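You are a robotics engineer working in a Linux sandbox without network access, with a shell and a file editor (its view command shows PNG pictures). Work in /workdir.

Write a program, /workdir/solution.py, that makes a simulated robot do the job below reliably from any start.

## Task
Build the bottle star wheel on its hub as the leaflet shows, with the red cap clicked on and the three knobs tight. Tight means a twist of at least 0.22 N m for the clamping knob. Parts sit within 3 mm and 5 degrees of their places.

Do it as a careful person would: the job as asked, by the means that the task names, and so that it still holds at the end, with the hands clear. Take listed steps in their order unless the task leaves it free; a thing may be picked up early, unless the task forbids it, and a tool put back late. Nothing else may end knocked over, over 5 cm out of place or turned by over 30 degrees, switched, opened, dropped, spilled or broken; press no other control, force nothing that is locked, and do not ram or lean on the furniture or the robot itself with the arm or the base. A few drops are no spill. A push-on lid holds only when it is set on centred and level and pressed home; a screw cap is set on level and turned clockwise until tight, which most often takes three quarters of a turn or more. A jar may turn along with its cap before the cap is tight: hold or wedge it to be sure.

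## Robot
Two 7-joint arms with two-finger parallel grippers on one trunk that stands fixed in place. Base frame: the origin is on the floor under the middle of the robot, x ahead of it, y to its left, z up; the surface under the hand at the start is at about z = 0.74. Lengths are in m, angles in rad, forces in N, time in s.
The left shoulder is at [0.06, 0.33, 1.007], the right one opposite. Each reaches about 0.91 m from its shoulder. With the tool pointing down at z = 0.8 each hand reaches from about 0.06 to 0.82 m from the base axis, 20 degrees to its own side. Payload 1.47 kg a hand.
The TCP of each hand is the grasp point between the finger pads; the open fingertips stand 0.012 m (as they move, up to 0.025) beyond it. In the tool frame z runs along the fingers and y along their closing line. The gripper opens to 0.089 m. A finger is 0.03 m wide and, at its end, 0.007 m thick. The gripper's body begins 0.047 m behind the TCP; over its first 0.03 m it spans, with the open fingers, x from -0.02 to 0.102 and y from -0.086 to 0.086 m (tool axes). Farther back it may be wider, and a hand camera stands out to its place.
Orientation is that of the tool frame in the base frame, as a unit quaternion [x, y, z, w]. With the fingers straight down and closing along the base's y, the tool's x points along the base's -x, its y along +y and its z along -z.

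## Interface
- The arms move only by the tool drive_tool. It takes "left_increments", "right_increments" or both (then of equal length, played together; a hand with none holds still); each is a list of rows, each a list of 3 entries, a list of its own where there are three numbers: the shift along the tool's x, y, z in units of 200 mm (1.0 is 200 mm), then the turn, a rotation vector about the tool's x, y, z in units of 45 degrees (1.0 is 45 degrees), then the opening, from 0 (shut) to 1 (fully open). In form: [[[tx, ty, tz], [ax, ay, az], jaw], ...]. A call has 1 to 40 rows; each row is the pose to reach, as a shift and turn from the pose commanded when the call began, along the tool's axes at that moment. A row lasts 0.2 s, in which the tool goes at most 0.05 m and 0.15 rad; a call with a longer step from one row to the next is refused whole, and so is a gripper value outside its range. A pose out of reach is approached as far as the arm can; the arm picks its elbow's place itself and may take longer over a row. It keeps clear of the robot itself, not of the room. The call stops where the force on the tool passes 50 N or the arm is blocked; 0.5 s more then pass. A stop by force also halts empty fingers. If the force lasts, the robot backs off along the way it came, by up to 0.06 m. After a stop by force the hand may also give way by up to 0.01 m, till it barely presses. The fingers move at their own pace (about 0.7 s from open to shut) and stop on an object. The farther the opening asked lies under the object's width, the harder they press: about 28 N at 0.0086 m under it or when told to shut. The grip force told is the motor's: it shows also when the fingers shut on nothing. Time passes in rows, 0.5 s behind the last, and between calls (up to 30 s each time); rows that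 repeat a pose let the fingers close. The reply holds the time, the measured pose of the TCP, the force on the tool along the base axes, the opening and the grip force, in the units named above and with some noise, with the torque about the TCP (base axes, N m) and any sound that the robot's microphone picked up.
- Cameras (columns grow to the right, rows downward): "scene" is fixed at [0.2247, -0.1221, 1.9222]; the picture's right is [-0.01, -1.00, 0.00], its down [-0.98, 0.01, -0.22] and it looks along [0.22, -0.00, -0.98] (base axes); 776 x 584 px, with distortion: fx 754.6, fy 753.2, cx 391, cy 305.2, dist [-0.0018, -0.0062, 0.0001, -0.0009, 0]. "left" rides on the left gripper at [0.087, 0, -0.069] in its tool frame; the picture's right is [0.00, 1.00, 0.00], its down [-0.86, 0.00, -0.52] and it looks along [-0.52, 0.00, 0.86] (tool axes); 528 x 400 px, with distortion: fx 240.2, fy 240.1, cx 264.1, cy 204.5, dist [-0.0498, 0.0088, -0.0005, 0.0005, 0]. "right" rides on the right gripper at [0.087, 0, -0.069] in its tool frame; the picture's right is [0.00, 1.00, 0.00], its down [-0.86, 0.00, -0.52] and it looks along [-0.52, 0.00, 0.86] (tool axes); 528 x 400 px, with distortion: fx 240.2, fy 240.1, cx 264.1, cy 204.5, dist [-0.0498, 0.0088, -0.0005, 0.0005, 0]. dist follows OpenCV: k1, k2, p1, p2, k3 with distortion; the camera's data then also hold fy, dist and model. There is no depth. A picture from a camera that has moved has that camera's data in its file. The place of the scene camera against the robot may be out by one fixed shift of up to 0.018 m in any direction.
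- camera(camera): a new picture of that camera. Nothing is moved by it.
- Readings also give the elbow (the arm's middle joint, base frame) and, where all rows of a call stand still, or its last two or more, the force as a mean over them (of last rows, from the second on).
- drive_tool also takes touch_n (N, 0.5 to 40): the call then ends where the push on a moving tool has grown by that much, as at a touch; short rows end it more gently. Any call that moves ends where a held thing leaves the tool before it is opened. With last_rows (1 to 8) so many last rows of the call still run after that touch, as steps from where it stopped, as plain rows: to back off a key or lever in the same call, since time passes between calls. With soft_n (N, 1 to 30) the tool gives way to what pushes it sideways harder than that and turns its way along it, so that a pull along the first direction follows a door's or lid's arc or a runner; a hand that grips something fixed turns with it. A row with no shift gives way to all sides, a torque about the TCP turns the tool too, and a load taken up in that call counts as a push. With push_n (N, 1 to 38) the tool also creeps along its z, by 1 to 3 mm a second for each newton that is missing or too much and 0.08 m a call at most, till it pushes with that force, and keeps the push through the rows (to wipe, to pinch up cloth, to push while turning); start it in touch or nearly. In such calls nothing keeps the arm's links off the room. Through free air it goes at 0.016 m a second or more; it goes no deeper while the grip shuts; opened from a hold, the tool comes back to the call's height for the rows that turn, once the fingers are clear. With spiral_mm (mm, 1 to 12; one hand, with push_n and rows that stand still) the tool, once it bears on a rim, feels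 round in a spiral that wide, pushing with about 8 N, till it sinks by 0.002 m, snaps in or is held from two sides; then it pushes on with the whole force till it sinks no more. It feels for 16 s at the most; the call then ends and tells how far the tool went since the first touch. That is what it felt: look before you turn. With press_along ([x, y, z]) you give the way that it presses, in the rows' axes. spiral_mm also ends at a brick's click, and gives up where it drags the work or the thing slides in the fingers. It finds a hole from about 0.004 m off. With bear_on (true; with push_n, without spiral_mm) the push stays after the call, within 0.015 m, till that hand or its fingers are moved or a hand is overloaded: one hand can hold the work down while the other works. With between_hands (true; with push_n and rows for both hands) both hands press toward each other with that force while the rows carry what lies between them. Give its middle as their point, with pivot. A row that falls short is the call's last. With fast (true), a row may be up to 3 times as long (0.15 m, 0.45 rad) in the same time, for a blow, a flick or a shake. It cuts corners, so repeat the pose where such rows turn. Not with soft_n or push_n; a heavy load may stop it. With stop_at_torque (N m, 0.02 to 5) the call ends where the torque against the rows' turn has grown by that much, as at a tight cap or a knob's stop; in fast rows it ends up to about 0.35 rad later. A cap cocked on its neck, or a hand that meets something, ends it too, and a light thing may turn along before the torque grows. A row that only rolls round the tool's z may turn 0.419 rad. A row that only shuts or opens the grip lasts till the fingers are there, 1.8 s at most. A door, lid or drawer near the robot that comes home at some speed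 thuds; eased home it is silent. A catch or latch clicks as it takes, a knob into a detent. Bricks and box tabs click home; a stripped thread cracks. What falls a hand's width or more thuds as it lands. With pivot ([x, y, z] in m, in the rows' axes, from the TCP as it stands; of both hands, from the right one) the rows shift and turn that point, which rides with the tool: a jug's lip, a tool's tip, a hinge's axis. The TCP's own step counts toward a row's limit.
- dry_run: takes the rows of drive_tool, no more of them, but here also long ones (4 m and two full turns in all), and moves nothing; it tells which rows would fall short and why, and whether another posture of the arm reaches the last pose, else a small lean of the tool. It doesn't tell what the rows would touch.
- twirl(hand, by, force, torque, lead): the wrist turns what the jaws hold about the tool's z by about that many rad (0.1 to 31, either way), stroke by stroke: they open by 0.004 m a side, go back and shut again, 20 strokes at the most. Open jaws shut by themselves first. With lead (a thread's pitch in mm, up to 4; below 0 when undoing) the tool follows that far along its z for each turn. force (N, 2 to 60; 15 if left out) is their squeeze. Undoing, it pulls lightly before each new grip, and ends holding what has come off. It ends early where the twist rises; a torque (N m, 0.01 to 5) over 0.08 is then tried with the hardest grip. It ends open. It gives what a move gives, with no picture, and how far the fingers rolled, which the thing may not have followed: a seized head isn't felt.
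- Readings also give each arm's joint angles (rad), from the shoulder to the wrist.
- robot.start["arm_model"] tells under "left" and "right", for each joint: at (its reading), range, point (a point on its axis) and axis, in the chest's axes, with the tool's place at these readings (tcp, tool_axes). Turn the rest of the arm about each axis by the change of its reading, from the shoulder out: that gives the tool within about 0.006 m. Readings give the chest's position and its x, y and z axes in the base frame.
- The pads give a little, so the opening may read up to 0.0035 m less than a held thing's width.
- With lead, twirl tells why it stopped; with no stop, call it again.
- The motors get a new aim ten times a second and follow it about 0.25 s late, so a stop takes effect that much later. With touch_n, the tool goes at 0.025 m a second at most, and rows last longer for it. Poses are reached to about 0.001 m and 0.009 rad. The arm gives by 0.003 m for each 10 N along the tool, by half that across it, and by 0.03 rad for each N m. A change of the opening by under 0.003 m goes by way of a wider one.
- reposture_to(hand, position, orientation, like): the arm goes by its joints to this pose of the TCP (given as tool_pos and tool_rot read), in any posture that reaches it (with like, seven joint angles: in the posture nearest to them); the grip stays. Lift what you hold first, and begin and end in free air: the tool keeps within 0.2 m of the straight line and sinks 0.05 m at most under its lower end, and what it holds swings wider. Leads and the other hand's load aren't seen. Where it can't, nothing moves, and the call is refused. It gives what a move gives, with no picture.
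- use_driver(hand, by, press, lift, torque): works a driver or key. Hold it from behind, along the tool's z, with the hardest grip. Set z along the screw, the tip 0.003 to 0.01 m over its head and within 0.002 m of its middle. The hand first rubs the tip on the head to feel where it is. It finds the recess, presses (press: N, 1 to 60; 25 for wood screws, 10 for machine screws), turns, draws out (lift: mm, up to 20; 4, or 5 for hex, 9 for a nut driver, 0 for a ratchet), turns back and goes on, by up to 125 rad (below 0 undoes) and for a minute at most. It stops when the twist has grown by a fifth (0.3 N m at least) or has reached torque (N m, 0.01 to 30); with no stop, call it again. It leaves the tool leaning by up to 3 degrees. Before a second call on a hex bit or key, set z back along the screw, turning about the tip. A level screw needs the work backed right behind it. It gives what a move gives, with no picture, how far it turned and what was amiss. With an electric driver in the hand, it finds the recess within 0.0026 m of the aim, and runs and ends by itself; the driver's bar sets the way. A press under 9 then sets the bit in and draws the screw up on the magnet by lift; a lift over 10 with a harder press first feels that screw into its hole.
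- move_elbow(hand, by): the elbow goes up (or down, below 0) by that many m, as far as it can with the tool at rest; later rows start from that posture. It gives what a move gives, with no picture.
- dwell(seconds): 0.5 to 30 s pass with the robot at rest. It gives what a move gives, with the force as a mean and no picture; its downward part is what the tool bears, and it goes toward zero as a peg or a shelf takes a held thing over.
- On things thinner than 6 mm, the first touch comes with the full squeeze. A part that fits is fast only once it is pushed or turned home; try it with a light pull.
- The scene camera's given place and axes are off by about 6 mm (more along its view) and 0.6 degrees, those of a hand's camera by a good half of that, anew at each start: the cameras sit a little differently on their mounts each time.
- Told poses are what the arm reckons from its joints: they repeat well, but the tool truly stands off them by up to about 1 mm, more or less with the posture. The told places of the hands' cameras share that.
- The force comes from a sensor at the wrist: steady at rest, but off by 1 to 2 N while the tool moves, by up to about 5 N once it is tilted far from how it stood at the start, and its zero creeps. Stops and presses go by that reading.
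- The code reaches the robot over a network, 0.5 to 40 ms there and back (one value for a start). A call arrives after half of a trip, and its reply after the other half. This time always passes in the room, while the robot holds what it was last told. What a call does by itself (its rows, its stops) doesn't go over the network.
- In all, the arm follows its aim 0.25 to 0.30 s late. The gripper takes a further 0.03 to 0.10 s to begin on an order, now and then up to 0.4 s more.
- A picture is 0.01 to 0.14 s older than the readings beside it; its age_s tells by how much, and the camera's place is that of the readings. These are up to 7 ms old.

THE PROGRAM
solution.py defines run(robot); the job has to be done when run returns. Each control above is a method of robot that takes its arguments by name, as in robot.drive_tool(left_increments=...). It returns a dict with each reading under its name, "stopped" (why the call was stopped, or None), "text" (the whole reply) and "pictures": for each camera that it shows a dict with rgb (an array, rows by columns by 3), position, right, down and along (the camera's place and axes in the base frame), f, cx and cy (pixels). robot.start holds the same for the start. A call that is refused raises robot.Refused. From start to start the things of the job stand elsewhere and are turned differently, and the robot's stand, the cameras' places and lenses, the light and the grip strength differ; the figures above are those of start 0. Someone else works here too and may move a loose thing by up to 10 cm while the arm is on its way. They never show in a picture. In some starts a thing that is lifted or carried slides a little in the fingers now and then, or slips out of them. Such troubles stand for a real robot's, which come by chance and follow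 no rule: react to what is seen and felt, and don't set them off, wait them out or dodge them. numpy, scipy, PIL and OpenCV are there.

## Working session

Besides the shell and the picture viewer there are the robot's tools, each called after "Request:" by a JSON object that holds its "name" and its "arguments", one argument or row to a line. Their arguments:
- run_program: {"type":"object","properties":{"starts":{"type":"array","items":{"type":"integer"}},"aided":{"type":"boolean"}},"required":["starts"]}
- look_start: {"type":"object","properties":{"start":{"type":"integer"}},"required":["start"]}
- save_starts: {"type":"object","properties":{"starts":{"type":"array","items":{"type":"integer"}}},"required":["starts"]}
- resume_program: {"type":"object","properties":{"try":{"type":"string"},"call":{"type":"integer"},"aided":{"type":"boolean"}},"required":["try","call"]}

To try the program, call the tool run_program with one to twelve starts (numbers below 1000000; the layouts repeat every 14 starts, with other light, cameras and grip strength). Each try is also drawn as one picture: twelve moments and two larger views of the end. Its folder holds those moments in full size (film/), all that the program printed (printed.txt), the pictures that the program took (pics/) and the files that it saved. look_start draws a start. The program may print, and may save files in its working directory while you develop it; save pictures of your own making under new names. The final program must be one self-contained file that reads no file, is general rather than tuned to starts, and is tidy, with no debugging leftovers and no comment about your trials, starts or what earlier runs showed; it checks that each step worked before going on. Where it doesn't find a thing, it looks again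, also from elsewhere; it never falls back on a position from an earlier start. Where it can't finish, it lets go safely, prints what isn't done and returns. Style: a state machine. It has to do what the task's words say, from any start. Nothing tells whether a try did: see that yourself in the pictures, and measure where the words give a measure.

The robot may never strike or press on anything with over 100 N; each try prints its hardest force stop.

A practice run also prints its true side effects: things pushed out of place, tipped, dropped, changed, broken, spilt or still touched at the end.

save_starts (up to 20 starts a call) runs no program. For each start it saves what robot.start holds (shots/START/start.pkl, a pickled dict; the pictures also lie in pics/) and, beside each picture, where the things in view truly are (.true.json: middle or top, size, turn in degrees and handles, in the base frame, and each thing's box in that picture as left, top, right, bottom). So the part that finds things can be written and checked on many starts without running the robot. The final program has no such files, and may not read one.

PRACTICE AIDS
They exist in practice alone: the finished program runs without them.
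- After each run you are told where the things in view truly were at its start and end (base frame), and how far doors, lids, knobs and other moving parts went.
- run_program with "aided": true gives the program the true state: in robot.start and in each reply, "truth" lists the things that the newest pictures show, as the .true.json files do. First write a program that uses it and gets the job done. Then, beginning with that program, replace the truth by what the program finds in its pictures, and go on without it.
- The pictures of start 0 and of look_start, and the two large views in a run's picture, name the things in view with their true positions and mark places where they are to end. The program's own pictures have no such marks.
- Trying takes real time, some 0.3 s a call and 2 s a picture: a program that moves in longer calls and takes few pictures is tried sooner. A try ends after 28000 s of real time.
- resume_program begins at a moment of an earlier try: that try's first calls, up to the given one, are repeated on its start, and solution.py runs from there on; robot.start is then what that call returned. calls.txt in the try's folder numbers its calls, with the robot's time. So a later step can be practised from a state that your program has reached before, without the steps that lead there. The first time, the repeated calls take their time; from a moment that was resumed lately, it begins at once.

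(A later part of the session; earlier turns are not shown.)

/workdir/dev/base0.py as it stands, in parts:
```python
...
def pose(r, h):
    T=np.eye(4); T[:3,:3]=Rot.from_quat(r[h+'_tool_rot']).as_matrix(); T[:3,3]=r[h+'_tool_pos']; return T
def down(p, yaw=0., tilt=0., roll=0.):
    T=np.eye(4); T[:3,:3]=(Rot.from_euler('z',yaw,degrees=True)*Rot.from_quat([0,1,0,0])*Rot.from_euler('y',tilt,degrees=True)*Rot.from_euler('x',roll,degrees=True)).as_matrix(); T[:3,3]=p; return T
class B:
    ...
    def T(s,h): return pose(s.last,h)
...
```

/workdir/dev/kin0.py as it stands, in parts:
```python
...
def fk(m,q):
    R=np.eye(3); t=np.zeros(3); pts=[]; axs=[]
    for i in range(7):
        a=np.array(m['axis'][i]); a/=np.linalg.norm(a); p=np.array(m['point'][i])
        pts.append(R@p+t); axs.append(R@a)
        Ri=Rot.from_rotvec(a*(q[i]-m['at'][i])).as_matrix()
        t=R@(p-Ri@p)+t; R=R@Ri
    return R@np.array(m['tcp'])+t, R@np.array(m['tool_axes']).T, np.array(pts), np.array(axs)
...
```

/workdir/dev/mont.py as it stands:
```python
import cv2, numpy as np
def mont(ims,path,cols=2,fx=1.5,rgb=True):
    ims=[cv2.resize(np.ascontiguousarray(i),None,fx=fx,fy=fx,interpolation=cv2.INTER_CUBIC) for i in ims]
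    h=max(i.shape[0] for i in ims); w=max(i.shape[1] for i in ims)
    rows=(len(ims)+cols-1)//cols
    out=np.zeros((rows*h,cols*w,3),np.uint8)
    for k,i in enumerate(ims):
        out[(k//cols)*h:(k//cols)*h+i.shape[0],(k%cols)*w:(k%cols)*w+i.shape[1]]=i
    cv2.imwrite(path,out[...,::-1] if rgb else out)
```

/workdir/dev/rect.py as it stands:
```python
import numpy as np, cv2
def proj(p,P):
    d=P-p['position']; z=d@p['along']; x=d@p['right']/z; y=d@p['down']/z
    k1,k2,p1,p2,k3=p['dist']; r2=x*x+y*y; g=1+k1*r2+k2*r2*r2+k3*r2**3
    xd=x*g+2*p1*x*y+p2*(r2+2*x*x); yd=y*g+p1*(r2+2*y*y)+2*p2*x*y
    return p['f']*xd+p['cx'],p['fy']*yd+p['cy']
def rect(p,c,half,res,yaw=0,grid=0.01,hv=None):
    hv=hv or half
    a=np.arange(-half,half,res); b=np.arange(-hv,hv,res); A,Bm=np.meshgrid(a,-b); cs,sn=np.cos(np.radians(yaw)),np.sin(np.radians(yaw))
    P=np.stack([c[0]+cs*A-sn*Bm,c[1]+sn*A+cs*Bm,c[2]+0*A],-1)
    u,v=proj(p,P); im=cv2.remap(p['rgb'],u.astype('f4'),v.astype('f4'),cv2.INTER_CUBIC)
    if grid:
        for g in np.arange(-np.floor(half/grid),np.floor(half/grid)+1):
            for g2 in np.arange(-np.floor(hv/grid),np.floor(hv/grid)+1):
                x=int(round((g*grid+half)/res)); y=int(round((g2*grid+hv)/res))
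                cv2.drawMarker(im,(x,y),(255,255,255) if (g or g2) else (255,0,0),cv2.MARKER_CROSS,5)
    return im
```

View /workdir/view/a.png

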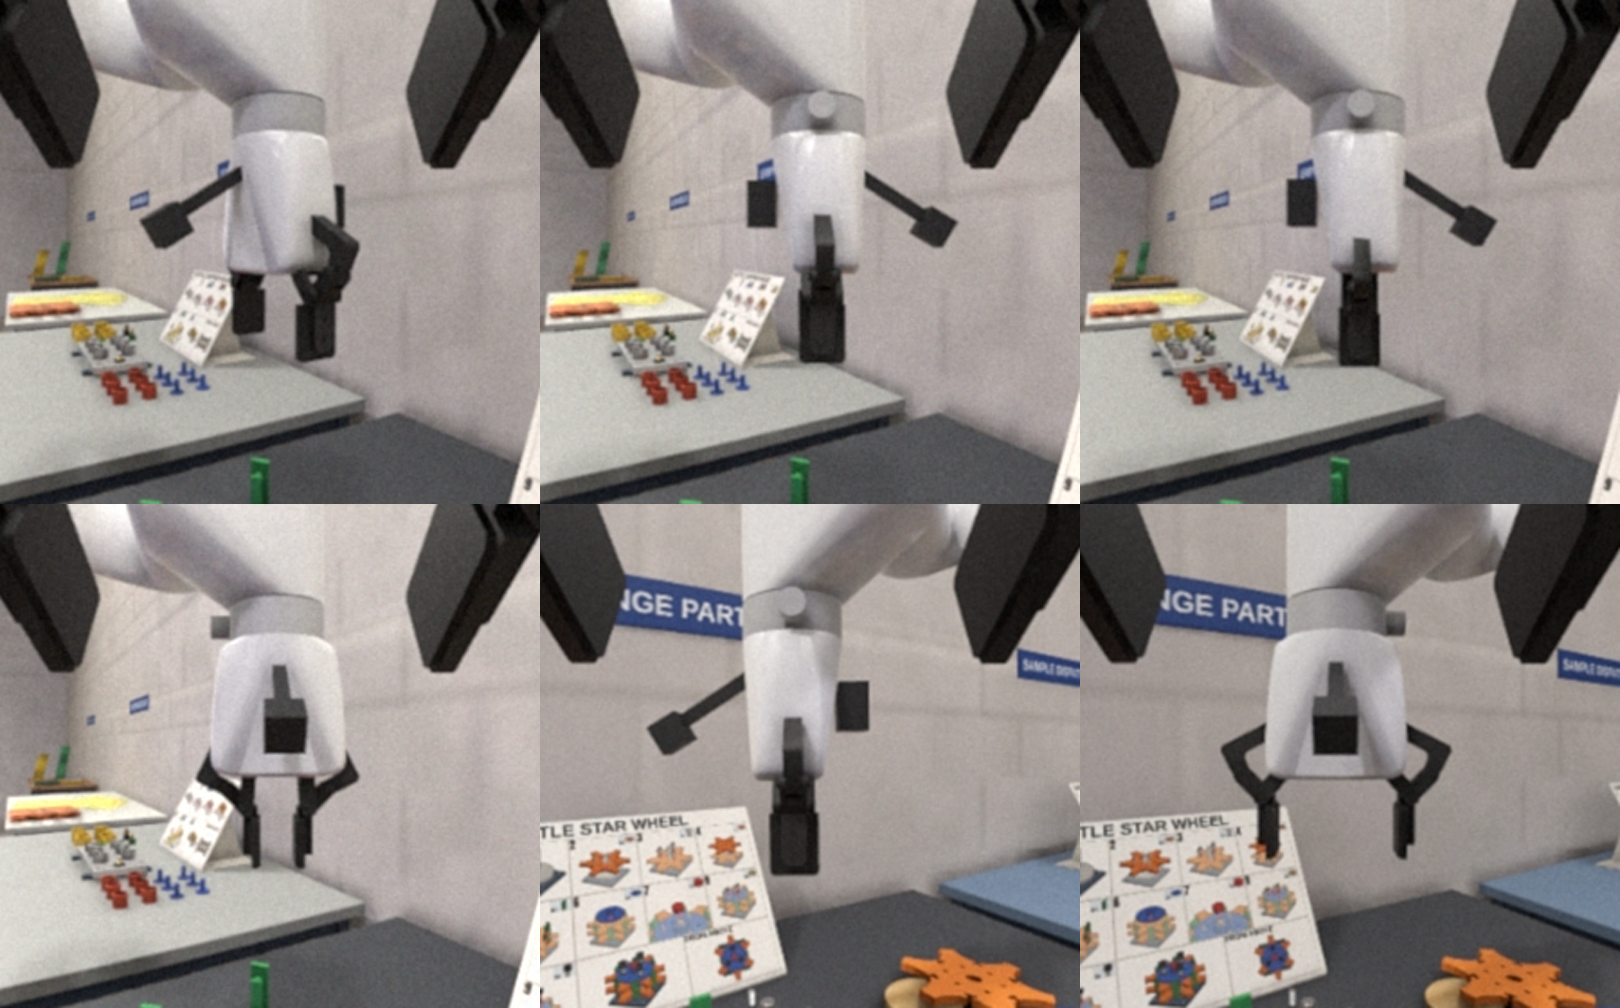

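View /workdir/view/b.png

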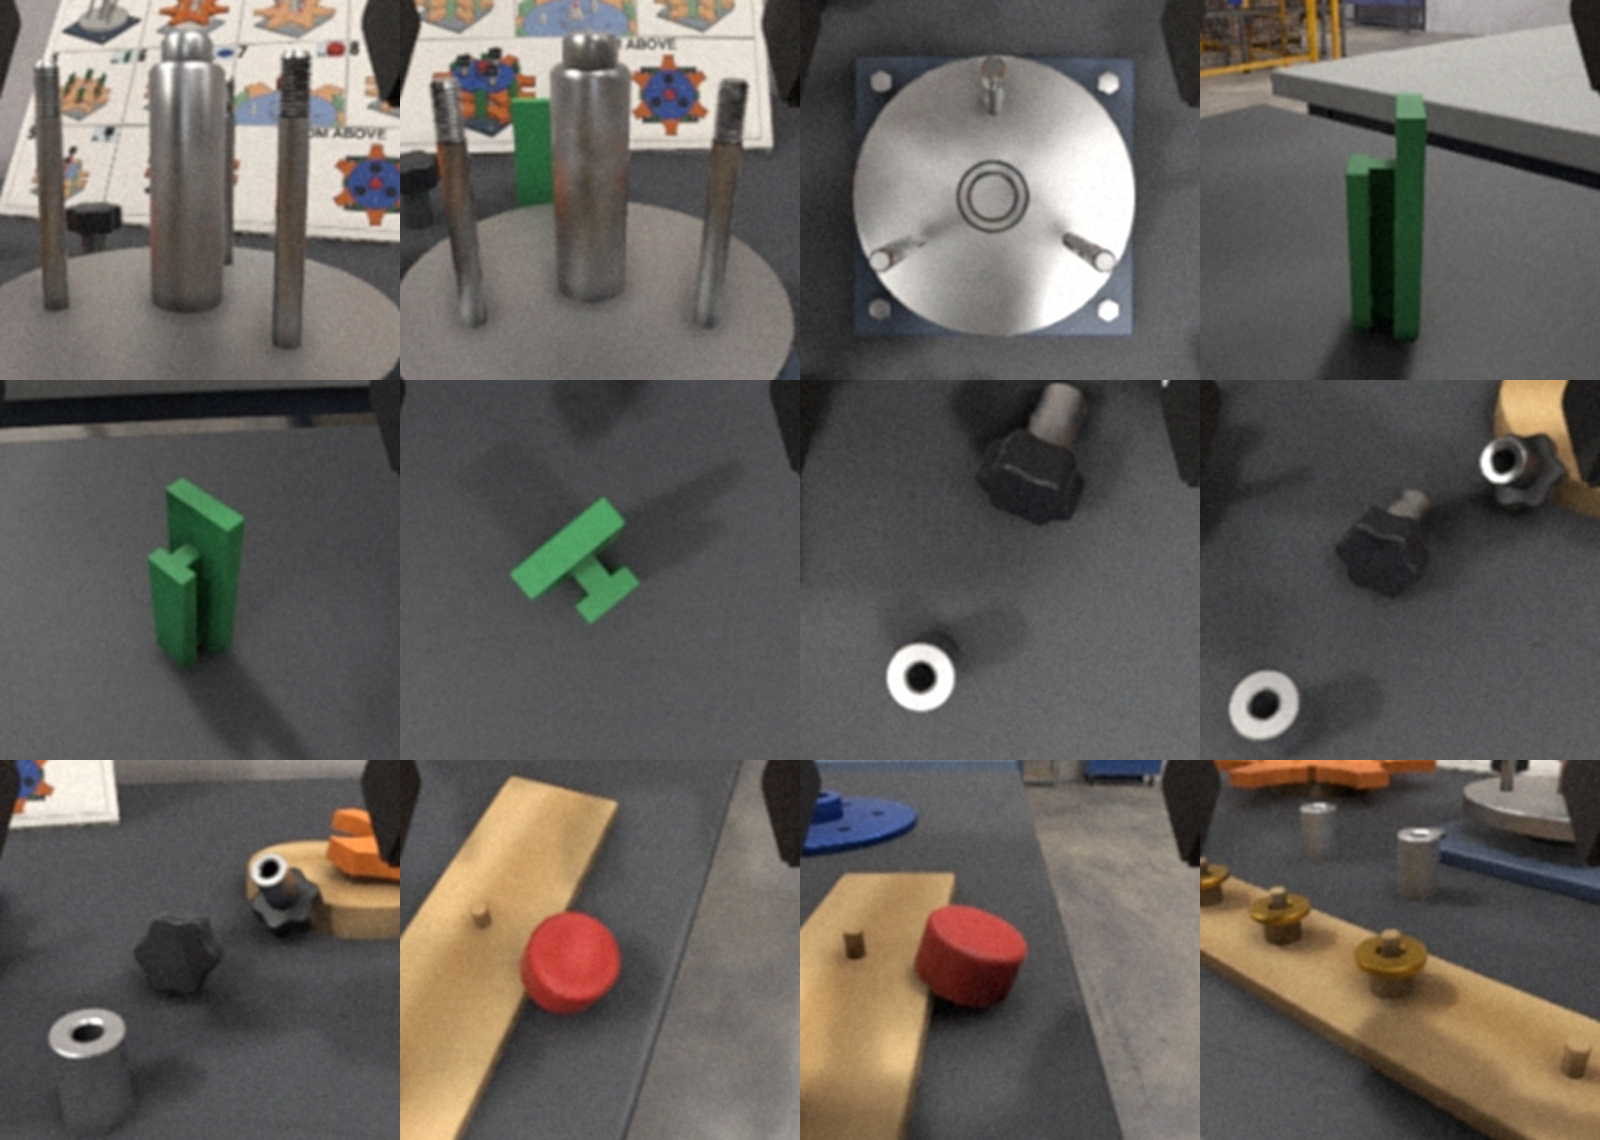

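```bash
cd /workdir; python3 - <<'E'
import sys,pickle; sys.path.insert(0,'dev')
from mont import *; from rect import *; from base0 import pose
from kin0 import fk
from scipy.spatial.transform import Rotation as Rot
S=pickle.load(open('runs/004_start0/shots.pkl','rb'))
ims=[]
for i,h,ax in [(19,'left',0),(16,'left',1),(17,'left',1)]:
    p=S[i]; T=pose(p['read'],h); res=0.0004
    a=np.arange(-0.1,0.13,res) if ax==0 else np.arange(-0.1,0.1,res); z=np.arange(-0.30,0.04,res); A,Z=np.meshgrid(a,z)
    P=T[:3,3]+A[...,None]*T[:3,ax]+Z[...,None]*T[:3,2]
    u,v=proj(p,P); im=cv2.remap(p['rgb'],u.astype('f4'),v.astype('f4'),cv2.INTER_CUBIC)
    for g in np.arange(-0.1,0.13,0.02):
        for g2 in np.arange(-0.3,0.04,0.02):
            cv2.drawMarker(im,(int(round((g+0.1)/res)),int(round((g2+0.3)/res))),(255,0,0) if abs(g)<1e-6 or abs(g2)<1e-6 else (0,160,255),cv2.MARKER_CROSS,7)
    ims.append(im); print(p['read'][h+'_opening'])
cv2.imwrite('view/a.png',np.hstack(ims)[...,::-1])
L=pickle.load(open('runs/004_start0/log.pkl','rb'))
d=pickle.load(open('shots/0/start.pkl','rb'))
np.set_printoptions(precision=2,suppress=True,linewidth=160)
prev=d
def dls(m,q,T0,T1):
    q=np.array(q); p0,R0=fk(m,q)[:2]; rv=Rot.from_matrix(T1[:3,:3]@T0[:3,:3].T).as_rotvec()
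    for s in np.linspace(0,1,40)[1:]:
        for _ in range(2):
            p,R,pts,axs=fk(m,q); J=np.vstack([np.cross(axs,p-pts).T,axs.T])
            e=np.r_[p0+(T1[:3,3]-T0[:3,3])*s-p,Rot.from_matrix(Rot.from_rotvec(rv*s).as_matrix()@R0@R.T).as_rotvec()]
            q=q+J.T@np.linalg.solve(J@J.T+1e-5*np.eye(6),e)
    return q
errs=[]
k=0
for n,kw,r in L:
    if n!='drive_tool': continue
    h='left' if 'left_increments' in kw else 'right'
    q=r[h+'_joint angles']; p,R,pts,axs=fk(d['arm_model'][h],q); T=pose(r,h)
    errs.append(np.r_[(p+r['chest position']-T[:3,3])*1e3,Rot.from_matrix(T[:3,:3].T@R).as_rotvec()*1e3])
    qq=dls(d['arm_model'][h],prev[h+'_joint angles'],pose(prev,h),T)
    k+=1
    if k%3==0: print(h[0],np.array(q),'dls diff',qq-q, np.array(r[h+'_elbow']))
    prev=r
print(np.std(errs,0),np.mean(errs,0))
E
```

```text
0.0265
0.0889
0.0268
l [ 0.41  0.43 -0.1   1.74  0.23  1.06 -2.08] dls diff [ 0.05  0.   -0.06  0.    0.03  0.   -0.02] [0.22 0.27 1.25]
l [ 1.08  0.25 -0.62  1.9  -0.23  0.91  1.31] dls diff [ 0.02  0.01 -0.02 -0.    0.01 -0.   -0.01] [0.14 0.24 1.28]
l [ 0.6   0.58  0.06  1.28 -0.22  1.59 -2.11] dls diff [-0.02  0.    0.02 -0.   -0.01  0.    0.01] [0.23 0.21 1.22]
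l [-1.83  0.26  1.91  2.17 -0.28  1.07 -2.92] dls diff [ 1.49 -0.34 -1.57  0.01  0.3  -0.03 -0.24] [0.09 0.4  1.29]
l [-1.4  -0.34  1.29  2.17  0.36  1.1  -1.94] dls diff [-0.01 -0.01  0.   -0.    0.02  0.   -0.01] [0.1  0.24 1.29]
l [-1.44 -0.47  1.26  2.1   0.48  1.23 -1.25] dls diff [-0.   -0.01 -0.   -0.    0.01  0.   -0.01] [0.09 0.2  1.27]
l [-0.24 -0.46  0.64  2.77  0.38  0.8  -3.06] dls diff [-0.26 -0.12  0.26 -0.02  0.21  0.08 -0.16] [-0.02  0.28  1.29]
l [-0.06 -0.25  0.52  2.02  0.12  1.33 -2.72] dls diff [-0.02 -0.    0.02 -0.    0.   -0.   -0.  ] [0.03 0.3  1.3 ]
l [-0.21 -0.27  0.65  2.02  0.17  1.34 -1.71] dls diff [ 0.02  0.   -0.02  0.   -0.   -0.    0.  ] [0.03 0.29 1.3 ]
l [-0.45 -0.34  0.84  2.02  0.26  1.36 -0.21] dls diff [-0.02 -0.01  0.01  0.    0.01  0.   -0.  ] [0.02 0.27 1.3 ]
l [-0.78 -0.52  1.04  2.    0.45  1.44  1.19] dls diff [ 0.    0.01 -0.   -0.   -0.01  0.    0.  ] [0.   0.21 1.27]
r [ 1.45 -0.77 -0.65  2.13 -0.44  1.65 -2.22] dls diff [ 0.01 -0.01 -0.   -0.   -0.01  0.    0.  ] [ 0.07 -0.51  1.25]
r [ 1.35 -0.29 -0.71  2.02 -0.2   1.34 -1.92] dls diff [-0.04  0.01  0.03  0.    0.01 -0.   -0.01] [ 0.08 -0.38  1.3 ]
r [ 0.56  0.85 -0.52  1.07  0.45  1.84 -3.05] dls diff [ 0.12  0.08 -0.26 -0.02  0.17  0.07 -0.09] [ 0.29 -0.22  1.17]
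r [ 1.37 -0.08 -0.96  2.4  -0.42  0.5   0.74] dls diff [ 0.04 -0.01 -0.04 -0.   -0.01  0.    0.01] [ 0.1  -0.33  1.3 ]
r [ 1.16  0.02 -0.83  2.5  -1.29  0.18 -1.58] dls diff [ 0.03  0.   -0.02 -0.    0.    0.   -0.  ] [ 0.11 -0.31  1.3 ]
r [ 0.51  1.25 -0.94  1.2  -2.37 -1.65 -0.41] dls diff [ 0.07  0.1  -0.21  0.03  0.17 -0.09 -0.1 ] [ 0.33 -0.23  1.07]
r [ 1.64  0.18 -1.52  2.45 -3.08 -0.18  0.29] dls diff [ 0.01 -0.02  0.11  0.02 -0.43  0.    0.53] [ 0.11 -0.27  1.29]
r [ 1.29  0.51 -1.74  2.62 -2.39 -0.77  0.16] dls diff [ 0.01 -0.01 -0.    0.   -0.    0.01  0.01] [ 0.15 -0.22  1.27]
r [ 0.93  1.05 -0.87  1.65 -2.33 -1.45 -0.26] dls diff [ 0.01  0.01 -0.02 -0.    0.02 -0.01 -0.01] [ 0.25 -0.14  1.12]
r [ 1.27  0.81 -1.81  2.01 -2.35 -1.45 -0.78] dls diff [-0.07  0.2  -0.09  0.03  0.14 -0.14 -0.15] [ 0.17 -0.15  1.22]
r [ 1.07  0.64 -1.69  2.59 -1.88 -0.39 -0.59] dls diff [-0.   -0.01  0.   -0.   -0.02  0.01  0.01] [ 0.19 -0.21  1.25]
r [-0.33  1.19 -0.3   0.48 -2.83 -1.65  0.29] dls diff [ 0.07  0.02 -0.35  0.03  0.31 -0.03 -0.1 ] [ 0.33 -0.44  1.07]
r [ 0.42  0.75 -1.21  1.52 -2.37 -1.03  2.97] dls diff [-0.03 -0.05  0.09 -0.01 -0.1   0.04  0.07] [ 0.28 -0.29  1.21]
r [-0.45  0.67 -0.38  1.31 -2.58 -1.39 -0.58] dls diff [-0.01 -0.    0.03 -0.   -0.02  0.01  0.01] [ 0.25 -0.44  1.21]
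[0.3  0.42 0.31 1.07 1.05 1.14] [ 0.01  0.11 -0.09 -0.14  0.15  0.04]
```

View /workdir/view/a.png

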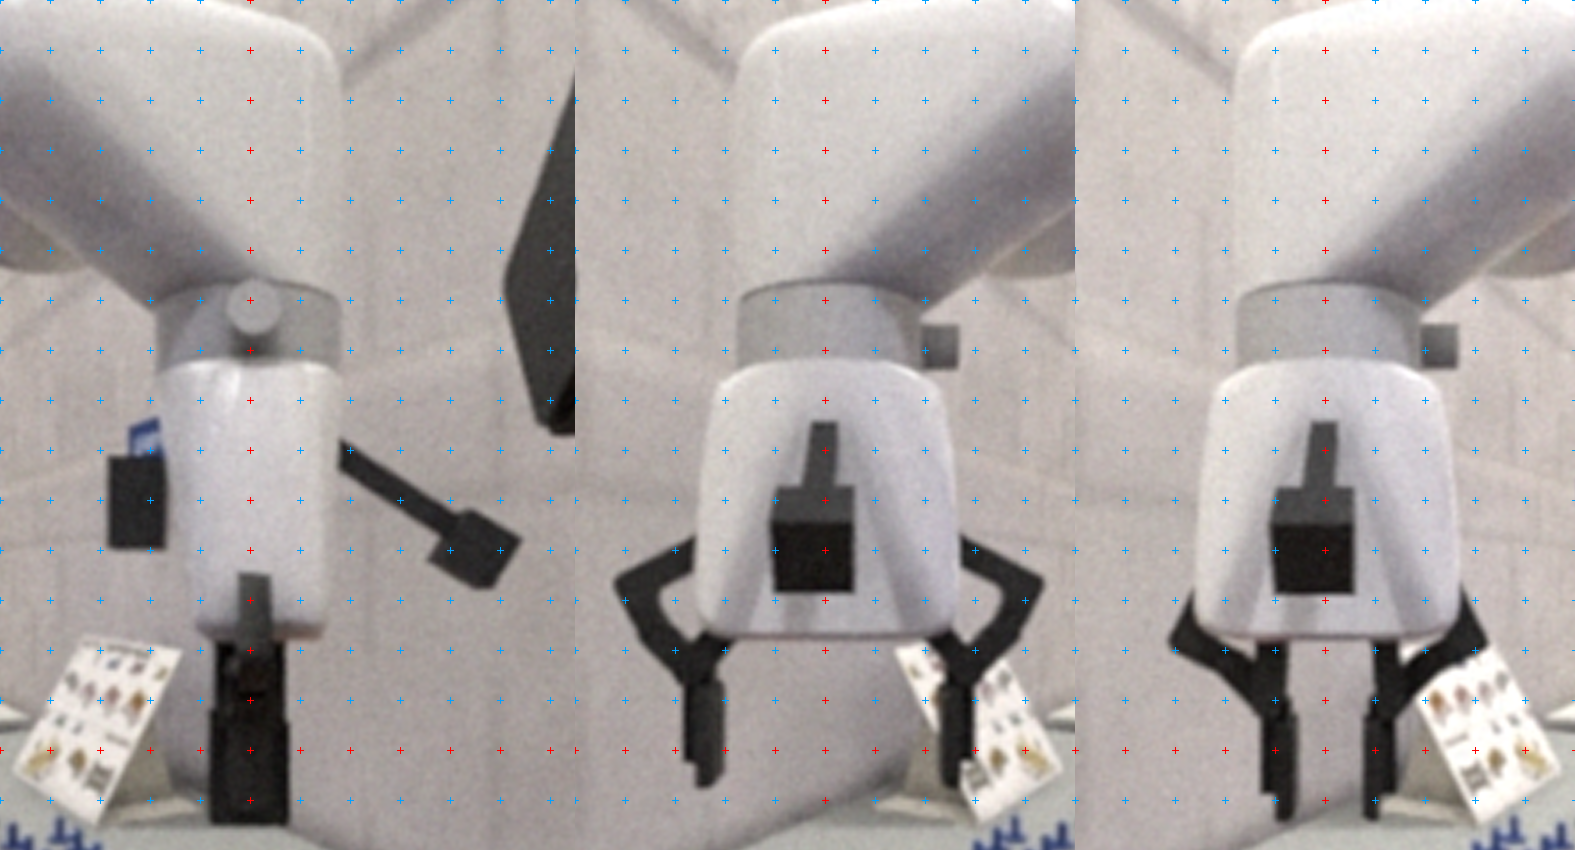

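```bash
cd /workdir
python3 - <<'E'
import sys,pickle; sys.path.insert(0,'dev')
from mont import *; from rect import *; from base0 import pose
from scipy.spatial.transform import Rotation as Rot
np.set_printoptions(precision=4,suppress=True,linewidth=200)
S=pickle.load(open('runs/004_start0/shots.pkl','rb'))
for h in('left','right'):
    M=[]
    for p in S:
        if p['cam']==h:
            T=pose(p['read'],h); Rc=np.array([p['right'],p['down'],p['along']]).T
            M.append(np.r_[T[:3,:3].T@(p['position']-T[:3,3]),(T[:3,:3].T@Rc)[:,2],(T[:3,:3].T@Rc)[:,0]])
    print(np.mean(M,0)*1000,np.std(M,0)*1000)
p=S[0]['rgb']; y=cv2.cvtColor(p,cv2.COLOR_RGB2YCrCb).astype(int)
for c in range(3): print(y[85:88,220:240,c].mean(0).round(), y[20:40,180:200,c].std())
p=S[8]['rgb']; y=cv2.cvtColor(p,cv2.COLOR_RGB2YCrCb).astype(int)
for c in range(3): print(y[200,270:295,c], y[20:40,180:200,c].std())
# rectified views
cv2.imwrite('view/a.png',np.hstack([rect(S[8],[0.534,0.349,0.81],0.022,0.0001,40,0.005),rect(S[8],[0.534,0.349,0.794],0.022,0.0001,40,0.005),rect(S[14],[0.638,-0.048,0.781],0.022,0.0001,0,0.005)])[...,::-1])
E
```

```text
[  86.8065    0.0094  -69.6982 -516.6705   -0.0958  856.1888   -0.6429 1000.0019   -0.2604] [0.4138 0.4334 0.3324 0.6371 0.6393 0.4042 0.612  0.0264 0.7869]
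[  86.725     0.004   -69.0704 -516.9371   -0.1907  856.0271   -0.3468  999.9978    0.0058] [0.2448 0.2029 0.188  0.6491 0.9008 0.3728 0.6969 0.033  0.9484]
[ 83.  82.  81.  79.  78.  80.  80.  77.  78.  78.  76.  79.  76.  77.  99. 134. 149. 149. 147. 148.] 4.199011044281737
[128. 128. 128. 129. 129. 129. 128. 129. 129. 129. 129. 129. 132. 138. 150. 162. 170. 174. 174. 174.] 0.71386273190299
[128. 128. 129. 129. 129. 129. 129. 129. 128. 129. 129. 128. 126. 121. 111. 101.  93.  89.  89.  88.] 0.6744210480108105
[111 113 110 102  85  58  42  44  50  47  48  51  56  68  98 119 128 130 127 127 128 129 129 131 129] 26.476564991516554
[101 101 103 107 112 117 120 120 120 119 116 114 110 107 102  99  97  95  94  93  94  95  94  93  94] 2.6770307712090275
[113 114 115 117 120 122 123 124 123 123 122 121 120 120 117 114 113 113 113 113 112 113 112 112 112] 4.053232506284336
```

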